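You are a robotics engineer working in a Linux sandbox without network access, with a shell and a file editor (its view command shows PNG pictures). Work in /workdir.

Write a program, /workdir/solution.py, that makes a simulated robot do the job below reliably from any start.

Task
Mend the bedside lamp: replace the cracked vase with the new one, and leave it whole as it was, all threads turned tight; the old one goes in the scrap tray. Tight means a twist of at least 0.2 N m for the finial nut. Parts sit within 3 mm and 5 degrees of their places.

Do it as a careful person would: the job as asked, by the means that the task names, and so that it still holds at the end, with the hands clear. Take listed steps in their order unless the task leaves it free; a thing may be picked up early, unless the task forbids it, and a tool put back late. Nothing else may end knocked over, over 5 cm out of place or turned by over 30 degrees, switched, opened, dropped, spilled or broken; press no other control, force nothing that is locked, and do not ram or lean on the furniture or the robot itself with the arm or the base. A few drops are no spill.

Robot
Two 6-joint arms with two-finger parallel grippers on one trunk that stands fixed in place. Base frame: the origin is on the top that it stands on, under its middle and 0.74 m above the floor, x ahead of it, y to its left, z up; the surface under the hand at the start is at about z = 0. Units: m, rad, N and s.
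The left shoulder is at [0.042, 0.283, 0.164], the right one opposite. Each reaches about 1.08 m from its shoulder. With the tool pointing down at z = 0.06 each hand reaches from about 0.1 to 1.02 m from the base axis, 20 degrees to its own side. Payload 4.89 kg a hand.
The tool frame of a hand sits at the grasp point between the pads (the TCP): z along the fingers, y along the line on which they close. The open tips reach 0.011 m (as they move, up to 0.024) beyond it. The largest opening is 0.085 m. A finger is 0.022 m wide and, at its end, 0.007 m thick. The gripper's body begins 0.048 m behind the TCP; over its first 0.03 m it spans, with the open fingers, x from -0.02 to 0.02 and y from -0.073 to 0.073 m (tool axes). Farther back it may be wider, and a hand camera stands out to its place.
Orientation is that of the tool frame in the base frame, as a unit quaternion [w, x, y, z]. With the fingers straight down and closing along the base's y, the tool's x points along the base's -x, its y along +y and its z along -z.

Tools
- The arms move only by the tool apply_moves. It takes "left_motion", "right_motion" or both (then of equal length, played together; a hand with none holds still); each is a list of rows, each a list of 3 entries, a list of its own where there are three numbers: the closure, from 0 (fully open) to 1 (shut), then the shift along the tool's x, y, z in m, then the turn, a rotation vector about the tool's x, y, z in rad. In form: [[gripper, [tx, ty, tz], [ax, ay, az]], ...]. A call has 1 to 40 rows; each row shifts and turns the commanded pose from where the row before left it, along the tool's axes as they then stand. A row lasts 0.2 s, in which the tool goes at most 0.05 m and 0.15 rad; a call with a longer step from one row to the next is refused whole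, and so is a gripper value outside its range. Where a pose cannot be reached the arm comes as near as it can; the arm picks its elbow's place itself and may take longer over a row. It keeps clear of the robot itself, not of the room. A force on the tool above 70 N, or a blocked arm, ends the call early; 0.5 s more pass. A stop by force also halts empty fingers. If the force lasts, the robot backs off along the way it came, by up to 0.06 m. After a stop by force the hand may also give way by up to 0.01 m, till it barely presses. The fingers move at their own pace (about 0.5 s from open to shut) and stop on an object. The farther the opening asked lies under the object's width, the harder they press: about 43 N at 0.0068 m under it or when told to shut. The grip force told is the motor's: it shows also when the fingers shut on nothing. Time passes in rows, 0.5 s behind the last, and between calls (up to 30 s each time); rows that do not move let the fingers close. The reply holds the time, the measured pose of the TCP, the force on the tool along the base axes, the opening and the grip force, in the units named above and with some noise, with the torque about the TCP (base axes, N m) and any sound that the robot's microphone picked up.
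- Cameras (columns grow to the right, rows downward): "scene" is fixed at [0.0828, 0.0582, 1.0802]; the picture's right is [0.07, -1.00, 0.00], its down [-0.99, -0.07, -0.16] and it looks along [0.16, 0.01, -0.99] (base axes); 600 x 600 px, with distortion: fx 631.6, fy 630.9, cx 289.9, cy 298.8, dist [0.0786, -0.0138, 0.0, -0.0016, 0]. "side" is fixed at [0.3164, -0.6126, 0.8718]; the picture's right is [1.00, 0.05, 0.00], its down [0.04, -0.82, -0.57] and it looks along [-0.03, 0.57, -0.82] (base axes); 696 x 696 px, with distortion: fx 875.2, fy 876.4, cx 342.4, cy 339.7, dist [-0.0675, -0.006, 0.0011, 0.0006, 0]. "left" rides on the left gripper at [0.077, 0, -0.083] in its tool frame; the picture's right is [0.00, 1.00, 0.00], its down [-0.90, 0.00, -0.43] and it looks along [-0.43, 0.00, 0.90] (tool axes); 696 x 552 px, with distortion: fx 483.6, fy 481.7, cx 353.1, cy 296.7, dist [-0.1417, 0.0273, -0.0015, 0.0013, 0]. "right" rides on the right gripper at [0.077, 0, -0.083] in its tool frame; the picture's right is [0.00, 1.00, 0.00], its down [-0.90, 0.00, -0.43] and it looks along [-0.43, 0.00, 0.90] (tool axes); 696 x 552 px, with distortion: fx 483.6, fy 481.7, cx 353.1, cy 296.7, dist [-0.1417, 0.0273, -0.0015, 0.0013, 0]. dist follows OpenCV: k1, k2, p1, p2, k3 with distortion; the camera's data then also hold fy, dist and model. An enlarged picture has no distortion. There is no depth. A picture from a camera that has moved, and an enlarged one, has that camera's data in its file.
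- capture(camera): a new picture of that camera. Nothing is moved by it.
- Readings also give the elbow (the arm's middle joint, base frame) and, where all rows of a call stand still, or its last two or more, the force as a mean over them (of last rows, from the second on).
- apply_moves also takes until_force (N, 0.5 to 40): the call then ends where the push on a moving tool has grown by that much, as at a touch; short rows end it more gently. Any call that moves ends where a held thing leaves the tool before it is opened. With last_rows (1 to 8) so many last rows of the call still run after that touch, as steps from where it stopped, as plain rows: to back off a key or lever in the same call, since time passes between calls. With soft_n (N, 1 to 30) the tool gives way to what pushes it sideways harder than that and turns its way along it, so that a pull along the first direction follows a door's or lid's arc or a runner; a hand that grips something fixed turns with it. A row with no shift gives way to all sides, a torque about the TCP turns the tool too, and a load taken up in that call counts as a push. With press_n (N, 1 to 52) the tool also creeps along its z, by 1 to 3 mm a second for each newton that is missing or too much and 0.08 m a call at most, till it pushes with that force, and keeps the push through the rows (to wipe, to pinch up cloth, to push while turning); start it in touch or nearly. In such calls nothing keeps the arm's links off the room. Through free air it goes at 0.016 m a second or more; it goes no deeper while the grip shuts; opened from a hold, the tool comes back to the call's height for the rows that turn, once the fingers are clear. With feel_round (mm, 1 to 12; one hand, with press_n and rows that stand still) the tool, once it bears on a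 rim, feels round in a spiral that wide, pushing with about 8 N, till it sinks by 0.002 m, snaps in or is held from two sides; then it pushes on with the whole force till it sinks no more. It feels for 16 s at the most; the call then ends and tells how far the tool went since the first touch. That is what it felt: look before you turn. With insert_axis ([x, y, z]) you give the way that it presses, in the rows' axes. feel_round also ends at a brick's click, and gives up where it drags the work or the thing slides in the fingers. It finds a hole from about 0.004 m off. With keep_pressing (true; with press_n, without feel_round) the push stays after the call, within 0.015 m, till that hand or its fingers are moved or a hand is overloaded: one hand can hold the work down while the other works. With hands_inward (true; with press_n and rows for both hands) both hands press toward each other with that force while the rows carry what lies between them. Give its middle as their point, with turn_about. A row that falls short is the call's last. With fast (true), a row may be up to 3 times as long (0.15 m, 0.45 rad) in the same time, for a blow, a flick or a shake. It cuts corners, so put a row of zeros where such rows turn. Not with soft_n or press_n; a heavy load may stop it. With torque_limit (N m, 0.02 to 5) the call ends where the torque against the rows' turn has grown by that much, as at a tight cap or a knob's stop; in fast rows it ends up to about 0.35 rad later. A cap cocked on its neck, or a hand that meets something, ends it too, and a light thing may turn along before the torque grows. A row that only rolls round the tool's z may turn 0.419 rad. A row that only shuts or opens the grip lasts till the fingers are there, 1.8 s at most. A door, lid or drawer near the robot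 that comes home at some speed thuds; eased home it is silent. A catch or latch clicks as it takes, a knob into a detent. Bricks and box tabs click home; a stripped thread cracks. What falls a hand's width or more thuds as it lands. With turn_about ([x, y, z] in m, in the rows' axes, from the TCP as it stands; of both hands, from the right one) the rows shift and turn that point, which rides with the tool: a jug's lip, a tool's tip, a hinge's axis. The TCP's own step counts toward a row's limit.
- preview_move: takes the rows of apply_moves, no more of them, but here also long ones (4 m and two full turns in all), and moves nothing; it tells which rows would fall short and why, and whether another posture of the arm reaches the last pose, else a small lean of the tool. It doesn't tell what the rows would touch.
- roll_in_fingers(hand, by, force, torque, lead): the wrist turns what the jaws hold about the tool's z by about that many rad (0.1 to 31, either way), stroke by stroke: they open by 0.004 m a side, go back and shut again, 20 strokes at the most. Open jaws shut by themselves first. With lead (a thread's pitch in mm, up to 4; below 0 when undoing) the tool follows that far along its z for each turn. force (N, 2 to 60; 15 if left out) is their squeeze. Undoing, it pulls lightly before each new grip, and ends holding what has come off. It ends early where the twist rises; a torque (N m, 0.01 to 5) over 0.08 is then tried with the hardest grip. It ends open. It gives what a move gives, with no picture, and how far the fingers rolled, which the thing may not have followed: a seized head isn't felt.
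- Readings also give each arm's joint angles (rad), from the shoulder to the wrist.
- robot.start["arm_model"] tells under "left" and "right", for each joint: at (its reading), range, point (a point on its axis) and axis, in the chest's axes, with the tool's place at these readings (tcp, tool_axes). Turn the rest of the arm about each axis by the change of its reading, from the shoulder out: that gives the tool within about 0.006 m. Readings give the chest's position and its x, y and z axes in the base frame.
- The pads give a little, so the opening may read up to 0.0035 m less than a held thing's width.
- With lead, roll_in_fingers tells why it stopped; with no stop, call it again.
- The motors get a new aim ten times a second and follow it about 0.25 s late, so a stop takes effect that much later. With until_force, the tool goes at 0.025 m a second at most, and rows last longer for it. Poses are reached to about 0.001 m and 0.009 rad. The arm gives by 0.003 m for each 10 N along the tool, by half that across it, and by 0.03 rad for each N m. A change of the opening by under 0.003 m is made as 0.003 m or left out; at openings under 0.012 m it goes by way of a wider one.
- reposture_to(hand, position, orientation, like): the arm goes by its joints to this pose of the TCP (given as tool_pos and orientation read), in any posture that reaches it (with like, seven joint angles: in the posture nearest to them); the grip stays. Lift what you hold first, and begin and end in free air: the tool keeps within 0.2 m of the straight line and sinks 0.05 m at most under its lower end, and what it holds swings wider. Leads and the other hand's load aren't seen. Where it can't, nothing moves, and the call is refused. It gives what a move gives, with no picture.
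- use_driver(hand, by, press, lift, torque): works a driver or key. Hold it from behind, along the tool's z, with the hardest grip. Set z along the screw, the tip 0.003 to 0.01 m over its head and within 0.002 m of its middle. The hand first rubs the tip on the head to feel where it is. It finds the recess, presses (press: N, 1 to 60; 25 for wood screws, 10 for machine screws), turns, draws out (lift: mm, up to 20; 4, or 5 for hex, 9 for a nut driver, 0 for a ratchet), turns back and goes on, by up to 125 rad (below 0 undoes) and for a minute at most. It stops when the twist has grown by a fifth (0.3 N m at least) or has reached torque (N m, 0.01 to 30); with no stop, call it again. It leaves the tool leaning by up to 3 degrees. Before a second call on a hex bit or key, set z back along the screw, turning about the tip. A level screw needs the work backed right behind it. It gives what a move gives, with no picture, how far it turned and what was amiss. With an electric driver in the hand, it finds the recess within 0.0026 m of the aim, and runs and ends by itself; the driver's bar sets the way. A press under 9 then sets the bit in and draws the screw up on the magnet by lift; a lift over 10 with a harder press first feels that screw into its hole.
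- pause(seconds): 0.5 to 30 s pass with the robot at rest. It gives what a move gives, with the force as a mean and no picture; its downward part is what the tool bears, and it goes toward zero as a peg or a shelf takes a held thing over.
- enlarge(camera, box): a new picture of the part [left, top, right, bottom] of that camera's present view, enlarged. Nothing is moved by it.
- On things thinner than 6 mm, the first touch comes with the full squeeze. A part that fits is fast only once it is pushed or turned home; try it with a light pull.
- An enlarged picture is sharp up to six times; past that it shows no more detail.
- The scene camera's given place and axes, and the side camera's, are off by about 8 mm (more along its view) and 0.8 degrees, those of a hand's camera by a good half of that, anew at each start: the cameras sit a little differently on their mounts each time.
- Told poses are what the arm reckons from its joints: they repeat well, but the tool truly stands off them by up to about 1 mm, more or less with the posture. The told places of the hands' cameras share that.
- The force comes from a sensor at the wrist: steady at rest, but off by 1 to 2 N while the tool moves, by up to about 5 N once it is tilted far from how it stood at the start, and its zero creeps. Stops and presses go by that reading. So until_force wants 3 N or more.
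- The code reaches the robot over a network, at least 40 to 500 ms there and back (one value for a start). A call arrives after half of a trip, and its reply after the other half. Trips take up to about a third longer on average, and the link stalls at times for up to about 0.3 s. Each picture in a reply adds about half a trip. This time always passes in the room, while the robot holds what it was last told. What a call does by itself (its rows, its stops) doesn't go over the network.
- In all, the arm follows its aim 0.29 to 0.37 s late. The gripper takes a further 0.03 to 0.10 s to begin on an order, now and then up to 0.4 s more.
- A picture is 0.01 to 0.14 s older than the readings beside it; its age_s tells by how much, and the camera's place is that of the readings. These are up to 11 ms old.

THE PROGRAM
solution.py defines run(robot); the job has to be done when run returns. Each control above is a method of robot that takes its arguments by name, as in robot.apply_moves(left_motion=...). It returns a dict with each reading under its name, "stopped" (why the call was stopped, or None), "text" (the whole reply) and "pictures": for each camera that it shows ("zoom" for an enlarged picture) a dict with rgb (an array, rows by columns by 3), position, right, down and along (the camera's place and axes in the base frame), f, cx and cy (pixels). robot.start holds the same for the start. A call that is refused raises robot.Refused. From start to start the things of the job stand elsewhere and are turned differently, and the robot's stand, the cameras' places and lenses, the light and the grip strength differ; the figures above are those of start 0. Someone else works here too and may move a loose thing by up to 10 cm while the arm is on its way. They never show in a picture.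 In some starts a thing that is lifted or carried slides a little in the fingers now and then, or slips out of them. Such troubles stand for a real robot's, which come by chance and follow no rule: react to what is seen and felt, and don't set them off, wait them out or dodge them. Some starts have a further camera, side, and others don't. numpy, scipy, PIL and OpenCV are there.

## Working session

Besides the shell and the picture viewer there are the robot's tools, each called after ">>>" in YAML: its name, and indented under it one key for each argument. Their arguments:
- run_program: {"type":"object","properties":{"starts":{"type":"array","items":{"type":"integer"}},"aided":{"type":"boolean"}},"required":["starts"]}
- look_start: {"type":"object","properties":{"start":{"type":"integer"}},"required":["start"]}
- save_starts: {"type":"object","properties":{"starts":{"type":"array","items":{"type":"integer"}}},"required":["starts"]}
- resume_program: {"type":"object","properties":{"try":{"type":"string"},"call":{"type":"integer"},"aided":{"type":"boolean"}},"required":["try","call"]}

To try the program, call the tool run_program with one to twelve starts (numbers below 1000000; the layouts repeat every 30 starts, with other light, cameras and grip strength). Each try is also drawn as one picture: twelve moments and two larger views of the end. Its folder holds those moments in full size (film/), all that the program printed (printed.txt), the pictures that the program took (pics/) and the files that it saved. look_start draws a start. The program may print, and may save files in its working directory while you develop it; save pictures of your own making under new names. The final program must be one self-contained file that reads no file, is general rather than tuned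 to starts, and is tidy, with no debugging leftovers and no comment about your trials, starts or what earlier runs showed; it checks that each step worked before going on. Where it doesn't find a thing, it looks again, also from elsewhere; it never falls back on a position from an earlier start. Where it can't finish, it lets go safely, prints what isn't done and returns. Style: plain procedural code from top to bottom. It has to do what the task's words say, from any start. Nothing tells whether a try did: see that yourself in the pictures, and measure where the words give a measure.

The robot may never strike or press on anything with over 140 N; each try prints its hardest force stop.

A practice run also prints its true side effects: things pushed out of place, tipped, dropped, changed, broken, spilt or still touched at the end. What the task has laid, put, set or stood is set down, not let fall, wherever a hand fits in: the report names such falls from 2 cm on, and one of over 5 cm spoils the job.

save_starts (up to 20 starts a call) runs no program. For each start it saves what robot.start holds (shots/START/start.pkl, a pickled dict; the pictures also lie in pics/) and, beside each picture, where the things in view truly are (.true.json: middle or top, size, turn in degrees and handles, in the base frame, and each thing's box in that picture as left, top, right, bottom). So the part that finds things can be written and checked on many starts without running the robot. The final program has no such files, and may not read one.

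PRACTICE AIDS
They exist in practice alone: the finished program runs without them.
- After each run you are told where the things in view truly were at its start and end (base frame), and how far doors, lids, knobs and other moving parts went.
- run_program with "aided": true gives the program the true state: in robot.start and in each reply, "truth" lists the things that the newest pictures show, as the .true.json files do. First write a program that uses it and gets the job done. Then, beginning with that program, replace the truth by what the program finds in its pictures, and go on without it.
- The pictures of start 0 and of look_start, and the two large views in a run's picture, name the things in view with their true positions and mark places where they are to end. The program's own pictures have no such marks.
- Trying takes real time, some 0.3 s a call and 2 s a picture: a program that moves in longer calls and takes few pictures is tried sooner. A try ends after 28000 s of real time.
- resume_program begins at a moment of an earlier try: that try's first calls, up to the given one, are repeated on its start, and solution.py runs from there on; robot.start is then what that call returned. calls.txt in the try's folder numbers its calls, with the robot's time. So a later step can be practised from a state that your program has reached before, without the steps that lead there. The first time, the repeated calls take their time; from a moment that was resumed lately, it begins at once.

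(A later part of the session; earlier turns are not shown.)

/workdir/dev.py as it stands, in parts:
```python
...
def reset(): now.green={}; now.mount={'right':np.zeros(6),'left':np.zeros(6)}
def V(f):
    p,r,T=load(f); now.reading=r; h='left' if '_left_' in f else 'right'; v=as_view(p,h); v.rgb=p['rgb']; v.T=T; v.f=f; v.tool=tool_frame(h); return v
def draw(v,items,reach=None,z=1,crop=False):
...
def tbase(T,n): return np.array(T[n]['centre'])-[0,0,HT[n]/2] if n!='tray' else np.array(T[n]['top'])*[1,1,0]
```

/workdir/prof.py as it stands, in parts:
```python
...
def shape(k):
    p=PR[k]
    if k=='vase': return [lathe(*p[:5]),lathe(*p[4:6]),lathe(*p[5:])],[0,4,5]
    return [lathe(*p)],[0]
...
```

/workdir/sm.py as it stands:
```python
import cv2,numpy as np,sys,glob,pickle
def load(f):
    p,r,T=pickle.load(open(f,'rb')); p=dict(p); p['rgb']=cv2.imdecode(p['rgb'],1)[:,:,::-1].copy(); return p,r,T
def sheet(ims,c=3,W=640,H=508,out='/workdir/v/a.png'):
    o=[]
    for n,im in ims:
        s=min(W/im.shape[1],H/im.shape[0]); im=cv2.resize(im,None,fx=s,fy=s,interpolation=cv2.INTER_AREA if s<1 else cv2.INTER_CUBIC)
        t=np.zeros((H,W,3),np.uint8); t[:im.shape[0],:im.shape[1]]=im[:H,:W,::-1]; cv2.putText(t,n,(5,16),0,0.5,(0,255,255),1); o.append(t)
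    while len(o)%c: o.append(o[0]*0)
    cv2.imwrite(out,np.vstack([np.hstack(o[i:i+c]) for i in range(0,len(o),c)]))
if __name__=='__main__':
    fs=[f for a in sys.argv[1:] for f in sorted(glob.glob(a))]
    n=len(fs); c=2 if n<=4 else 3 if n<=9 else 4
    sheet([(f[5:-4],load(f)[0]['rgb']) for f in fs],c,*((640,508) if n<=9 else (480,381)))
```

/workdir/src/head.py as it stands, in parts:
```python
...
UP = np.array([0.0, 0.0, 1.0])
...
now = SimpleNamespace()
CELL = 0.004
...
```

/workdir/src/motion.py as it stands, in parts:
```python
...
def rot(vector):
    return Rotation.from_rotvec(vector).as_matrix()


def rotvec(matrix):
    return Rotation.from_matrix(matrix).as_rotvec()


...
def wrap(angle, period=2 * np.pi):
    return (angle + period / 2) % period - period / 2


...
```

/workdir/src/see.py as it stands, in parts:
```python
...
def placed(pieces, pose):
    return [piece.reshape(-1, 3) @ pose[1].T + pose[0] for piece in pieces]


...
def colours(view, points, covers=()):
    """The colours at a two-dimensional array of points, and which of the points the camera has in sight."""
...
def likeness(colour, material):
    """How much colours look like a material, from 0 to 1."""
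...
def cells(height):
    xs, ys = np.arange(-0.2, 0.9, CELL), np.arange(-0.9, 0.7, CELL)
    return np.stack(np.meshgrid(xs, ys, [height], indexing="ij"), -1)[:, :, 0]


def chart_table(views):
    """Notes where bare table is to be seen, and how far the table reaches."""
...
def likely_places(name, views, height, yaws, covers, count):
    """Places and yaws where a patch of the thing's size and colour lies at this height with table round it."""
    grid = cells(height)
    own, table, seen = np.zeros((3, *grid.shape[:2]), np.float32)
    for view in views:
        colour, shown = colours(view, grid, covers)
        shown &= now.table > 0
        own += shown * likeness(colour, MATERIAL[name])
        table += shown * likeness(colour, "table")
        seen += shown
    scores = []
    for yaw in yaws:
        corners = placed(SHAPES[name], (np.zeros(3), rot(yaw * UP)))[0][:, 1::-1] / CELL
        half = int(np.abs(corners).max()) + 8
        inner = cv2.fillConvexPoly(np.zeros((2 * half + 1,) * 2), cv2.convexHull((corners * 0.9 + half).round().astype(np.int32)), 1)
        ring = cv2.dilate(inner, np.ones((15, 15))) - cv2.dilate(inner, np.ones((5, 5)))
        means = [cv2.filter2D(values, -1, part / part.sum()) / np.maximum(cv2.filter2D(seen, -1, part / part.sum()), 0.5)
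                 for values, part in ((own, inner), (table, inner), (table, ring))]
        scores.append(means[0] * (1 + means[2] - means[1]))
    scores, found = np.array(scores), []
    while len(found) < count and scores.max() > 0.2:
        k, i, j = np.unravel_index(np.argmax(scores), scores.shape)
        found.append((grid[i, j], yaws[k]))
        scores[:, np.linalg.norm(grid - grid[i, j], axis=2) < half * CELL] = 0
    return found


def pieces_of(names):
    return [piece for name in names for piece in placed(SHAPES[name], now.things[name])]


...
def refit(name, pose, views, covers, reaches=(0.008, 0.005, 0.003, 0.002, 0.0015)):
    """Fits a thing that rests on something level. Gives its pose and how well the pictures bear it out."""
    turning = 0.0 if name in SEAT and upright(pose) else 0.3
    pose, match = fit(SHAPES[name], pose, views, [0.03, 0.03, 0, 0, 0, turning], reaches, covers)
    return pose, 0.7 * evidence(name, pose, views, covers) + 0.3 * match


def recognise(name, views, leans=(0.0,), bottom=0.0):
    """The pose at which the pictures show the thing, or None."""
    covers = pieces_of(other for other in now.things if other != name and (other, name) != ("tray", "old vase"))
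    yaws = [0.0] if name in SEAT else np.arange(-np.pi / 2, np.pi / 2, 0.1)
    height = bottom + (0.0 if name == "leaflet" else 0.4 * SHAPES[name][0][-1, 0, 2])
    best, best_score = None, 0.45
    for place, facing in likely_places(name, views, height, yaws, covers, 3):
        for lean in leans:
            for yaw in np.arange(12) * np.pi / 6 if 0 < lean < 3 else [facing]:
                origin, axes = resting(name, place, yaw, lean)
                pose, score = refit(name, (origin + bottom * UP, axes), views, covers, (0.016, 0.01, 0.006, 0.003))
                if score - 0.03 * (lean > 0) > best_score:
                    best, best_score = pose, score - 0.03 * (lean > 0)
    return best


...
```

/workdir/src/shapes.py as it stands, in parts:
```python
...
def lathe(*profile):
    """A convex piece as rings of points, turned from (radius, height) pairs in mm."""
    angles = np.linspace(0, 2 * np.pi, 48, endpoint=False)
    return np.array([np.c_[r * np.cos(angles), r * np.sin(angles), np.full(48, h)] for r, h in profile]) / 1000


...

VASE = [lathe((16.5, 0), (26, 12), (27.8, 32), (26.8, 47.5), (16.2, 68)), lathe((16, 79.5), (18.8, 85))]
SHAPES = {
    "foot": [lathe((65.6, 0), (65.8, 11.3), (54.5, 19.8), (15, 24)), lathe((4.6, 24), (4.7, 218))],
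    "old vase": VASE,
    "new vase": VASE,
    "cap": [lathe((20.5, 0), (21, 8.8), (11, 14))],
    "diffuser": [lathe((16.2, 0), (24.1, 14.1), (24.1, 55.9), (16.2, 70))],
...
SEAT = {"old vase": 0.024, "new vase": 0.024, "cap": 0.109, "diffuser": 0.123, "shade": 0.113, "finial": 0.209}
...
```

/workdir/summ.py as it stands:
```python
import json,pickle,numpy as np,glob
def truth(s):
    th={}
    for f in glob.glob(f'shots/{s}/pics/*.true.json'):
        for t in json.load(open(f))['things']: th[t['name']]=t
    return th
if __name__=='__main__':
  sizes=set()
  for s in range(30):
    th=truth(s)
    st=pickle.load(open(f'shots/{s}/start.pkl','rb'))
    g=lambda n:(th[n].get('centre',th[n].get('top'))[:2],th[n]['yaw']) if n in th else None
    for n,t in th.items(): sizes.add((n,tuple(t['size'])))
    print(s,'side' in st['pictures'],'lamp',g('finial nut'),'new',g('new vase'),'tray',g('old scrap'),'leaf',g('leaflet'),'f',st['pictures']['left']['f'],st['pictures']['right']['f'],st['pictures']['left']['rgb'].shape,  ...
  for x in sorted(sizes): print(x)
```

View /workdir/v/a.png

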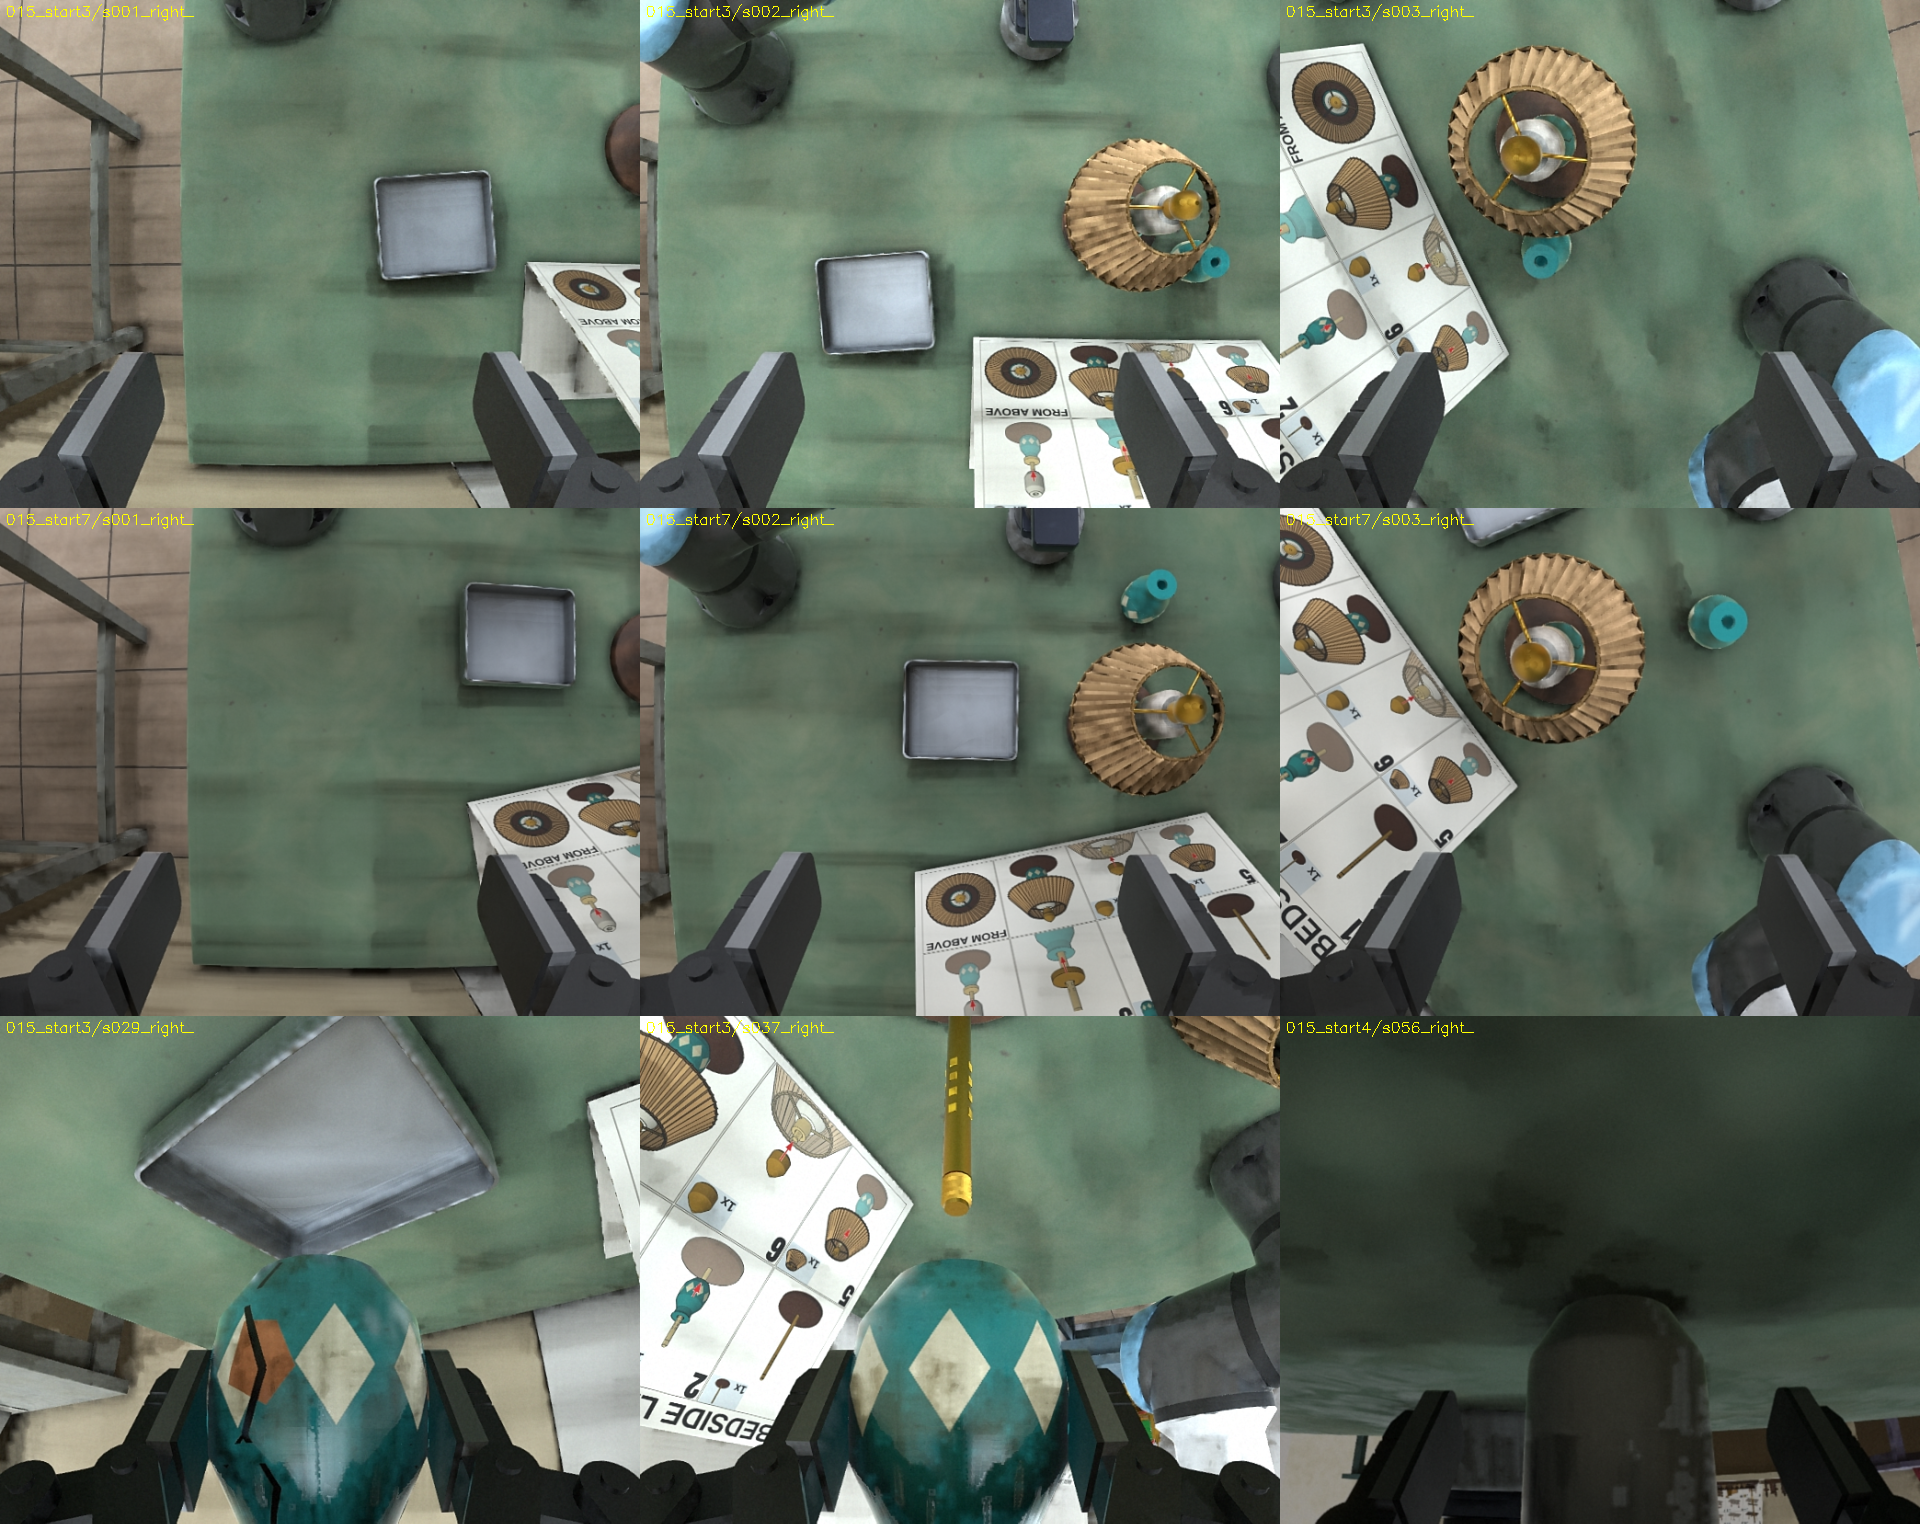

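```bash
cd /workdir && cat t4.py t5.py; ls runs/014_start13/*.pkl | head -40 | xargs -n1 basename | tr '\n' ' '; ls runs/011_start1/*.pkl | xargs -n1 basename | tr '\n' ' '; python3 - <<'E'
from summ import truth
for s in range(30):
    T=truth(s); 
    try:
        l=T['leaflet']; print(s,l.get('centre'),l.get('turn'),end=' | ')
    except Exception as e: print(s,e,end=' | ')
E
```

```text
from dev import *
ims=[]
for s in range(13,21):
    reset(); vs=[V(sorted(glob.glob(f'runs/014_start{s}/s00{k}*.pkl'))[0]) for k in(1,2,4)]; T=vs[-1].T; t0=time.time()
    chart_table(vs); items=[]; cov=[]; out=''
    for n,h,yaws,z in(('shade',.15,[0],.113),('leaflet',0,np.arange(-.8,.81,.08),0),('tray',.015,np.arange(0,np.pi,.15),0),('new vase',.04,[0],0)):
        c=[]
        for p,yaw in likely_places(n,vs,h,yaws,cov,3):
            pose,m=fit(SHAPES[n][:1],(np.r_[p[:2],z],rot(yaw*UP)),vs,[.03,.03,0,0,0,.2*(len(yaws)>1)],[.02,.012,.008,.005],cov)
            c.append((evidence(n,pose,vs,cov),m,pose))
        if not c: out+=' %s NONE'%n; continue
        c.sort(key=lambda a:-a[0]); pose=c[0][2]; items.append((n,pose)); cov+=placed(SHAPES[n],pose)
        out+=' | %s %s %s'%(n[:4],np.round((pose[0]-tbase(T,n))[:2]*1000).astype(int),' '.join('%.2f/%.2f'%a[:2] for a in c))
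        if len(yaws)>1: out+=' yaw%d'%np.degrees(wrap(rotvec(pose[1])[2]-np.radians(T[n]['yaw']),np.pi/2))
    print(s,out,round(time.time()-t0,1))
    if s in(13,16,19): ims+=[('',draw(v,items)) for v in vs]+[('',np.dstack([now.bare*255,now.table*120,now.bare*0]))]
sheet(ims,4,480,381)
from dev import *
E={};ims=[]
LAMP=placed(SHAPES['shade'][:1],(.113*UP,I))+placed(SHAPES['finial'],(.209*UP,I))
BELOW={'new vase':[],'cap':['new vase'],'diffuser':['new vase','cap'],'shade':['new vase','cap','diffuser'],'finial':['new vase','cap','diffuser']}
rng=np.random.default_rng(0)
for s in (3,4,5,7,8,9,12):
    reset(); vs=[V(f) for f in sorted(glob.glob(f'runs/011_start{s}/s*_cal.pkl'))]
    L=np.r_[vs[0].T['finial']['centre'][:2],0]
    pose,m=fit(LAMP[:1],(L+[.004,-.004,0],I),vs[:4],[.02,.02,0,0,0,0],[.014,.010,.006],(),True)
    L0,m=fit(LAMP,pose,vs,[.02,.02,0,0,0,0],[.004,.003,.002,.0015,.0015],(),True)
    for f in sorted(glob.glob(f'runs/011_start{s}/s*_right_over*.pkl')):
        n=f.split('_')[-1][:-4].replace('vase',' vase'); v=V(f); b=tbase(v.T,n); R=v.tool[1]; fw=unit(np.cross(R[:,1],UP)); B=np.array([fw,R[:,1],UP])*1000
        p,m=fit(SHAPES[n],(b+rng.uniform(-.002,.002,3),I),[v],[.004,.004,.004,.03,.03,0],[.004,.003,.002,.0015,.001])
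        p2,m2=fit(SHAPES[n],(b+rng.uniform(-.002,.002,3),I),[v],[.004,.004,.004,0,0,0],[.004,.003,.002,.0015,.001])
        cov=placed(SHAPES[n][:1],p)+[q for k in BELOW[n] for q in placed(SHAPES[k],(L+SEAT[k]*UP,I))]
        F=np.r_[v.T['foot']['centre'][:2],0]
        l,ml=fit(SHAPES['foot'],(L0[0]+np.r_[rng.uniform(-.001,.001,2),0],I),[v],[.003,.003,0,0,0,0],[.003,.002,.0015],cov)
        e=[*(B@(p[0]-b)),*np.degrees(B@p[1][:,2]/1000)[:2],m,*(B@(p2[0]-b)),*(B@(l[0]-F))[:2],ml,*(B@(L0[0]-F))[:2],evidence(n,p,[v])]
        E.setdefault(n,[]).append(e)
        if s in(4,8) : ims.append((n,draw(v,[(n,p),('foot',l)],.001)))
np.set_printoptions(precision=2,suppress=True,linewidth=200)
print('part f/l/z, tilt f/l, match | no-tilt f/l/z | lamp f/l match | lamp0 f/l | evid')
for k,e in E.items(): e=np.array(e); print(k,len(e)); print('  mean',e.mean(0)); print('  std ',e.std(0))
sheet(ims[:8],4,480,381)
s001_right_survey.pkl s002_right_survey.pkl s003_right_survey.pkl s004_right_top.pkl s005_right_cal.pkl s006_right_cal.pkl s007_right_cal.pkl s008_right_cal.pkl s009_right_cal.pkl s001_right_survey.pkl s002_scene_survey.pkl s003_right_survey.pkl s004_right_cal.pkl s005_right_cal.pkl s006_right_cal.pkl s007_right_cal.pkl s008_right_cal.pkl s009_right_grip_finial.pkl s010_right_carried_finial.pkl s011_right_put_finial.pkl s012_right_pre_shade.pkl s013_right_grip_shade.pkl s014_right_carried_shade.pkl s015_right_put_shade.pkl s016_right_pre_diffuser.pkl s017_right_grip_diffuser.pkl s018_right_carried_diffuser.pkl s019_right_put_diffuser.pkl s020_right_pre_cap.pkl s021_right_grip_cap.pkl s022_right_carried_cap.pkl s023_right_put_cap.pkl s024_right_pre_oldvase.pkl s025_right_grip_oldvase.pkl s026_scene_lost.pkl s027_right_lost.pkl 0 [0.611, 0.026, 0.133] None | 1 [0.534, 0.086, 0.133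] None | 2 [0.499, 0.112, 0.133] None | 3 [0.534, 0.121, 0.133] None | 4 [0.618, -0.032, 0.133] None | 5 [0.586, 0.089, 0.133] None | 6 [0.63, 0.014, 0.133] None | 7 [0.531, 0.052, 0.133] None | 8 'leaflet' | 9 [0.561, -0.004, 0.133] None | 10 [0.603, 0.048, 0.133] None | 11 [0.562, 0.097, 0.133] None | 12 [0.565, 0.012, 0.133] None | 13 [0.535, 0.126, 0.133] None | 14 [0.565, 0.016, 0.133] None | 15 [0.564, 0.109, 0.133] None | 16 [0.491, 0.021, 0.133] None | 17 [0.528, 0.148, 0.133] None | 18 [0.568, 0.128, 0.133] None | 19 [0.565, 0.065, 0.133] None | 20 [0.567, 0.2, 0.133] None | 21 [0.52, 0.194, 0.133] None | 22 [0.581, 0.148, 0.133] None | 23 [0.577, -0.021, 0.133] None | 24 [0.516, -0.068, 0.133] None | 25 [0.602, -0.016, 0.133] None | 26 [0.501, -0.065, 0.133] None | 27 [0.571, 0.254, 0.133] None | 28 [0.494, 0.201, 0.133] None | 29 [0.571, 0.012, 0.133] None | 
```

```bash
cd /workdir && cat > t6.py <<'E'
from dev import *
ims=[]
for f,n in (('runs/015_start3/s037_right_.pkl','new vase'),('runs/015_start3/s029_right_.pkl','old vase'),('runs/015_start3/s053_right_.pkl','diffuser'),('runs/015_start3/s045_right_.pkl','cap')):
    reset(); p,r,T=load(f); now.green=r['state']['green']; now.mount=r['state']['mount']; v=V(f)
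    b=tbase(T,n); ims.append((n,draw(v,[(n,(b,I))],.003,2,True)))
sheet(ims,2,800,640)
E
python3 t6.py
```

```text
(no output)
```

View /workdir/v/a.png

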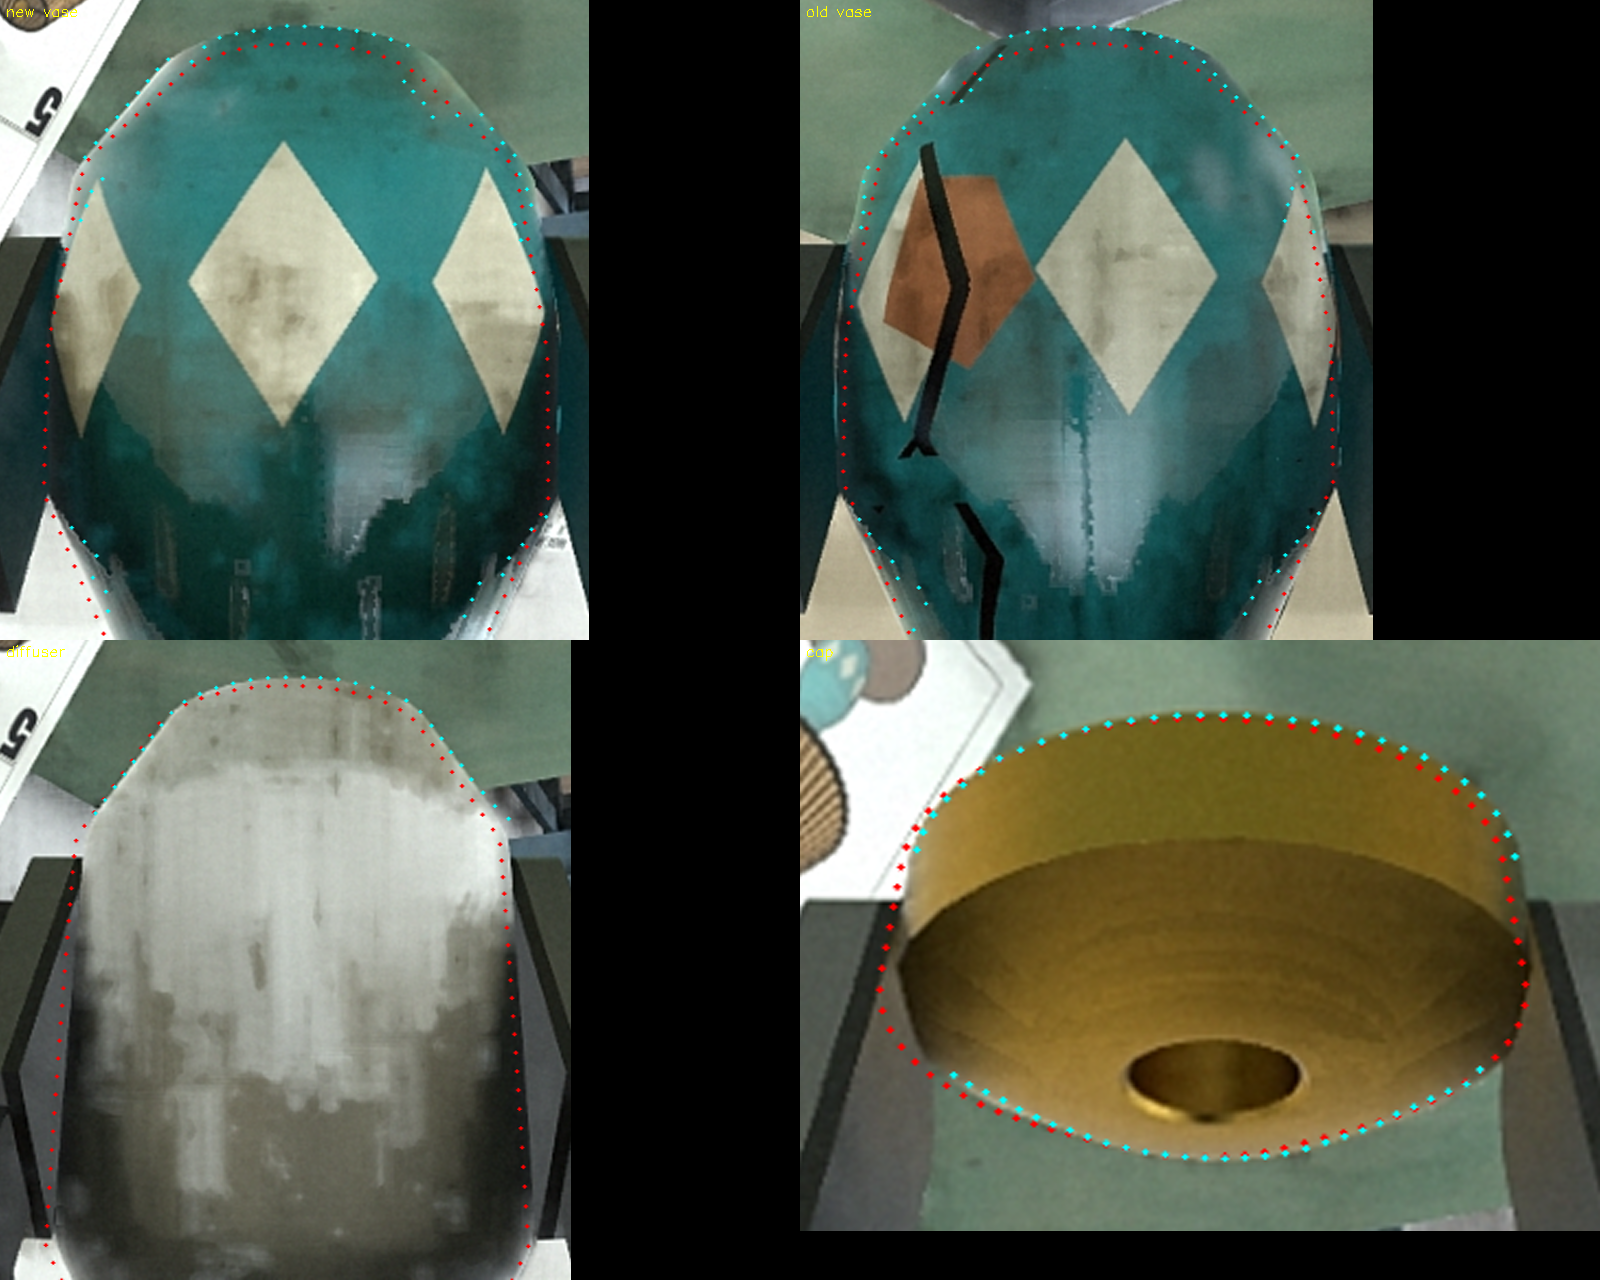

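```bash
cd /workdir && python3 - <<'E'
import re
def sub(f,a,b,c=1):
    s=open(f).read(); assert s.count(a)>=1,(f,a); open(f,'w').write(s.replace(a,b) if c==0 else s.replace(a,b,c))
sub('src/shapes.py','lathe((16.5, 0), (26, 12), (27.8, 32)','lathe((17.5, 0), (26.3, 12), (28, 32)')
sub('src/see.py','''    scores = []
    for yaw in yaws:
        corners = placed(SHAPES[name], (np.zeros(3), rot(yaw * UP)))[0][:, 1::-1] / CELL
        half = int(np.abs(corners).max()) + 8
        inner = cv2.fillConvexPoly(np.zeros((2 * half + 1,) * 2), cv2.convexHull((corners * 0.9 + half).round().astype(np.int32)), 1)
        ring = cv2.dilate(inner, np.ones((15, 15))) - cv2.dilate(inner, np.ones((5, 5)))
''','''    patch, scores = SHAPES[name][0].reshape(-1, 3), []
    if name == "leaflet":
        patch = np.minimum(patch, (-0.06, 1, 1))  # Only its front edge lies on the table in every picture.
    for yaw in yaws:
        corners = (patch @ rot(yaw * UP).T)[:, 1::-1] / CELL
        half = int(np.abs(corners).max()) + 8
        whole = cv2.fillConvexPoly(np.zeros((2 * half + 1,) * 2), cv2.convexHull((corners + half).round().astype(np.int32)), 1)
        inner, ring = cv2.erode(whole, np.ones((3, 3))), cv2.dilate(whole, np.ones((13, 13))) - cv2.dilate(whole, np.ones((3, 3)))
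''')
E
cat > t7.py <<'E'
from dev import *
ims=[]
sets=[[sorted(glob.glob(f'runs/014_start{s}/s00{k}*.pkl'))[0] for k in(1,2,4)] for s in range(13,21)]+[sorted(glob.glob(f'runs/015_start{s}/s00[123]*.pkl')) for s in (3,4,7)]
for fs in sets:
    reset(); vs=[V(f) for f in fs]; T=vs[-1].T; t0=time.time(); now.things={}
    chart_table(vs); out=''
    for n,z in(('shade',.113),('leaflet',0),('tray',0),('new vase',0)):
        pose=recognise(n,vs,bottom=z)
        if pose is None: out+=' %s NONE'%n; continue
        sc=refit(n,pose,vs,pieces_of(now.things),(.003,))[1]; now.things[n]=pose
        out+=' | %s %s %.2f'%(n[:4],np.round((pose[0]-tbase(T,n))[:2]*1000).astype(int),sc)
        if n in('leaflet','tray'): out+=' yaw%d'%np.degrees(wrap(rotvec(pose[1])[2]-np.radians(T[n]['yaw']),np.pi/2))
    print(fs[0][5:16],out,round(time.time()-t0,1))
E
python3 t7.py; python3 t5.py | head -4
```

```text
014_start13  | shad [-1 -5] 0.79 | leaf [-6 -5] 0.79 yaw0 | tray [-7 -2] 0.68 yaw0 | new  [ 2 -4] 0.69 2.6
014_start14  | shad [2 1] 0.69 | leaf [-1  2] 0.77 yaw1 | tray [3 3] 0.73 yaw0 | new  [-1  4] 0.73 2.5
014_start15  | shad [-7 -4] 0.62 | leaf [-8  3] 0.80 yaw0 | tray [-9  5] 0.76 yaw0 | new  [-7 -4] 0.65 2.6
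014_start16  | shad [-6 12] 0.50 | leaf [-2 11] 0.61 yaw0 | tray [-4  8] 0.53 yaw0 | new  [-7 14] 0.46 2.6
014_start17  | shad [3 4] 0.68 | leaf [0 6] 0.76 yaw0 | tray [1 9] 0.81 yaw0 | new  [-2  6] 0.74 2.6
014_start18  | shad [6 1] 0.69 | leaf [  95 -132] 0.75 yaw0 | tray [7 3] 0.80 yaw0 | new  [0 7] 0.71 2.5
014_start19  | shad [-5 -1] 0.67 leaflet NONE | tray [-6  0] 0.71 yaw0 | new  [-7  0] 0.65 2.5
014_start20  | shad [4 4] 0.75 | leaf [ -1 104] 0.50 yaw-1 | tray [6 3] 0.77 yaw0 | new  [1 6] 0.76 2.6
015_start3/  | shad [2 0] 0.73 leaflet NONE | tray [ 1 -4] 0.86 yaw0 | new  [ 1 -3] 0.52 2.7
015_start4/  | shad [5 0] 0.70 leaflet NONE | tray [ 7 -1] 0.82 yaw0 | new  [2 6] 0.81 2.6
015_start7/  | shad [-1  3] 0.75 | leaf [-2  4] 0.63 yaw0 | tray [-2  5] 0.65 yaw0 | new  [-4  1] 0.61 2.6
part f/l/z, tilt f/l, match | no-tilt f/l/z | lamp f/l match | lamp0 f/l | evid
new vase 7
  mean [-0.27 -0.08 -1.04  0.07  0.09  0.53  0.18 -0.03 -1.29  0.67  0.22  0.92 -0.07  0.26  0.79]
  std  [0.34 0.33 0.33 0.1  0.16 0.04 0.79 0.49 0.43 0.47 0.25 0.02 0.23 0.32 0.03]
```

```bash
cd /workdir && cat > t8.py <<'E'
from dev import *
ims=[]
sets=[[sorted(glob.glob(f'runs/014_start{s}/s00{k}*.pkl'))[0] for k in(1,2,4)] for s in (18,19,20)]+[sorted(glob.glob(f'runs/015_start{s}/s00[123]*.pkl')) for s in (3,4)]
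for fs in sets:
    reset(); vs=[V(f) for f in fs]; T=vs[-1].T; now.things={}
    chart_table(vs); now.things['shade']=recognise('shade',vs,bottom=.113); cov=pieces_of(['shade'])
    tp=(tbase(T,'leaflet'),rot((np.radians(T['leaflet']['yaw'])+np.pi/2)*UP))
    print(fs[0][5:16],np.round(tp[0][:2],3),T['leaflet']['yaw']+90,[(np.round(p[:2],3).tolist(),round(np.degrees(y))) for p,y in likely_places('leaflet',vs,0,np.arange(-np.pi/2,np.pi/2,.1),cov,3)],round(refit('leaflet',tp,vs,cov)[1],2))
    own=np.zeros(cells(0).shape[:2]+(3,))
    for v in vs:
        c,sh=colours(v,cells(0),cov); own[...,0]+=sh*likeness(c,'grey'); own[...,1]+=sh*likeness(c,'table'); own[...,2]+=sh
    im=np.dstack([own[...,0]/np.maximum(own[...,2],1),own[...,1]/np.maximum(own[...,2],1),now.table*.5])
    ims.append((fs[0][5:16],(im*255).astype(np.uint8)[::-1,::-1].copy()))
sheet(ims,3,600,413)
E
python3 t8.py
```

```text
014_start18 [0.568 0.128] -11.0 [([0.652, 0.024], 88), ([-0.108, 0.156], 70), ([0.616, 0.268], 7)] 0.83
014_start19 [0.565 0.065] 0.0 [([0.656, 0.32], -44), ([0.672, 0.008], -90), ([0.768, -0.22], -90)] 0.71
014_start20 [0.567 0.2  ] 5.0 [([0.712, -0.052], -84), ([0.572, 0.308], 2), ([-0.048, 0.484], 82)] 0.77
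015_start3/ [0.534 0.121] -1.0 [([0.668, 0.328], -67), ([0.188, 0.488], -44), ([0.648, -0.148], -90)] 0.73
015_start4/ [ 0.618 -0.032] -3.0 [([0.76, 0.12], -84), ([0.008, 0.568], 36), ([0.824, -0.188], -56)] 0.72
```

View /workdir/v/a.png

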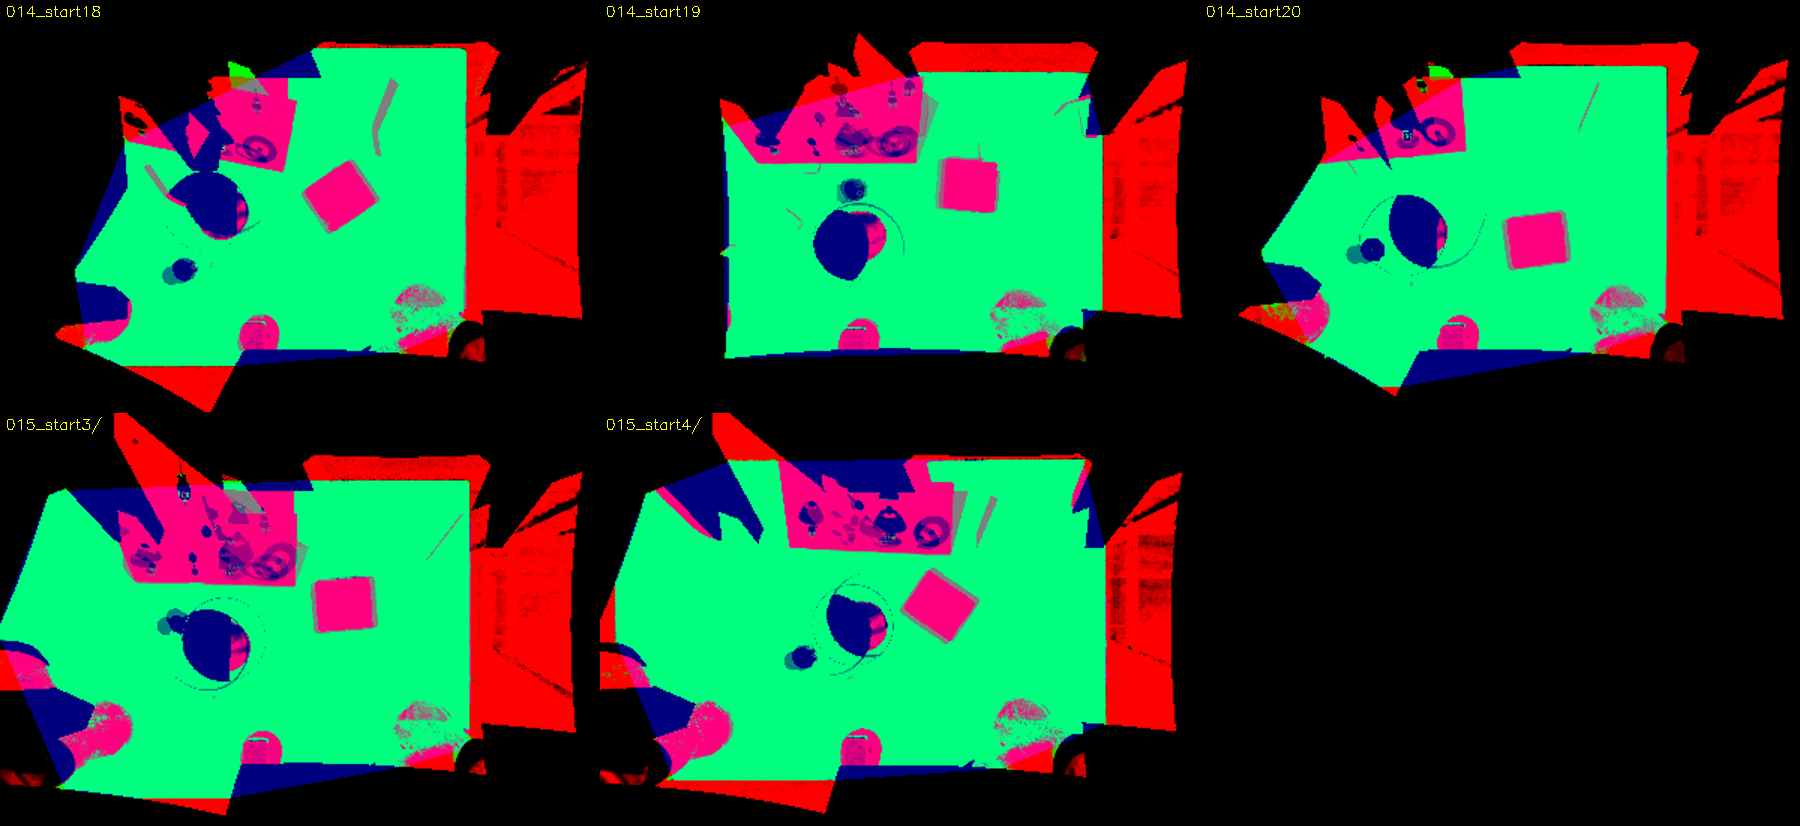

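```bash
cd /workdir && cat > ed.py <<'E'
def sub(f,a,b,c=1):
    s=open(f).read(); assert s.count(a)>=1,(f,a); open(f,'w').write(s.replace(a,b) if c==0 else s.replace(a,b,c))
def fn(f,name,new):
    """replace a whole top-level function"""
    import re
    s=open(f).read(); m=re.search(r'^def %s\(.*?(?=^\S|\Z)'%name,s,re.S|re.M) 
    m=re.compile(r'^def %s\(.*?\n(?=\n\n\S|\Z)'%name,re.S|re.M).search(s); assert m,(f,name)
    open(f,'w').write(s[:m.start()]+(new.strip('\n')+'\n' if new else '')+s[m.end()+(0 if new else 2):])
E
python3 - <<'E'
from ed import *
sub('src/see.py','''        means = [cv2.filter2D(values, -1, part / part.sum()) / np.maximum(cv2.filter2D(seen, -1, part / part.sum()), 0.5)
                 for values, part in ((own, inner), (table, inner), (table, ring))]
''','''        means = [cv2.filter2D(values / np.maximum(seen, 1), -1, part / part.sum())
                 / np.maximum(cv2.filter2D(np.minimum(seen, 1), -1, part / part.sum()), 0.85)
                 for values, part in ((own, inner), (table, inner), (table, ring))]
''')
sub('src/see.py','''yaws = [0.0] if name in SEAT else np.arange(-np.pi / 2, np.pi / 2, 0.1)''','''yaws = {"tray": np.arange(-1.6, 1.6, 0.1), "leaflet": np.arange(-0.7, 0.7, 0.05)}.get(name, [0.0])''')
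sub('src/see.py','scores.append(means[0] * (1 + means[2] - means[1]))','scores.append(means[0] * (0.3 + means[2]) * (1 - means[1]))')
sub('src/see.py','scores.max() > 0.2:','scores.max() > 0.1:')
E
python3 t7.py; python3 t8.py
```

```text
014_start13  | shad [-1 -5] 0.79 | leaf [-6 -5] 0.79 yaw0 | tray [-7 -2] 0.68 yaw0 | new  [ 2 -4] 0.69 2.3
014_start14  | shad [2 1] 0.69 | leaf [-1  2] 0.76 yaw1 | tray [3 3] 0.73 yaw0 | new  [-1  4] 0.73 2.3
014_start15  | shad [-7 -4] 0.62 | leaf [-8  3] 0.80 yaw0 | tray [-9  5] 0.76 yaw0 | new  [-7 -4] 0.65 2.4
014_start16  | shad [-6 12] 0.50 | leaf [-2 11] 0.61 yaw0 | tray [-4  8] 0.53 yaw0 | new  [-7 14] 0.46 2.4
014_start17  | shad [3 4] 0.68 | leaf [0 6] 0.76 yaw0 | tray [1 9] 0.80 yaw0 | new  [-2  6] 0.73 2.4
014_start18  | shad [6 1] 0.69 | leaf [6 2] 0.87 yaw0 | tray [7 3] 0.80 yaw0 | new  [0 7] 0.71 2.4
014_start19  | shad [-5 -1] 0.67 | leaf [-6  1] 0.78 yaw0 | tray [-6  0] 0.71 yaw0 | new  [-7  0] 0.65 2.4
014_start20  | shad [4 4] 0.75 | leaf [8 4] 0.83 yaw0 | tray [6 3] 0.77 yaw0 | new  [1 6] 0.76 2.4
015_start3/  | shad [2 0] 0.73 | leaf [ 4 -3] 0.79 yaw-1 | tray [ 1 -4] 0.86 yaw0 | new  [ 1 -3] 0.52 2.5
015_start4/  | shad [5 0] 0.70 | leaf [7 1] 0.73 yaw0 | tray [ 7 -1] 0.82 yaw0 | new  [2 6] 0.81 2.5
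015_start7/  | shad [-1  3] 0.75 | leaf [-2  4] 0.63 yaw0 | tray [-2  5] 0.65 yaw0 | new  [-4  1] 0.61 2.4
014_start18 [0.568 0.128] -11.0 [([0.576, 0.128], -10), ([0.62, -0.128], -90), ([0.368, -0.128], 76)] 0.83
014_start19 [0.565 0.065] 0.0 [([0.56, 0.064], 2), ([0.544, -0.18], -10), ([0.556, 0.308], 2)] 0.71
014_start20 [0.567 0.2  ] 5.0 [([0.576, 0.204], 7), ([0.26, -0.332], -33), ([0.688, -0.056], -84)] 0.77
015_start3/ [0.534 0.121] -1.0 [([0.54, 0.12], -4), ([0.192, 0.48], -44), ([0.524, -0.124], -4)] 0.73
015_start4/ [ 0.618 -0.032] -3.0 [([0.628, -0.024], -4), ([0.508, -0.3], -90), ([0.748, -0.24], -73)] 0.72
```

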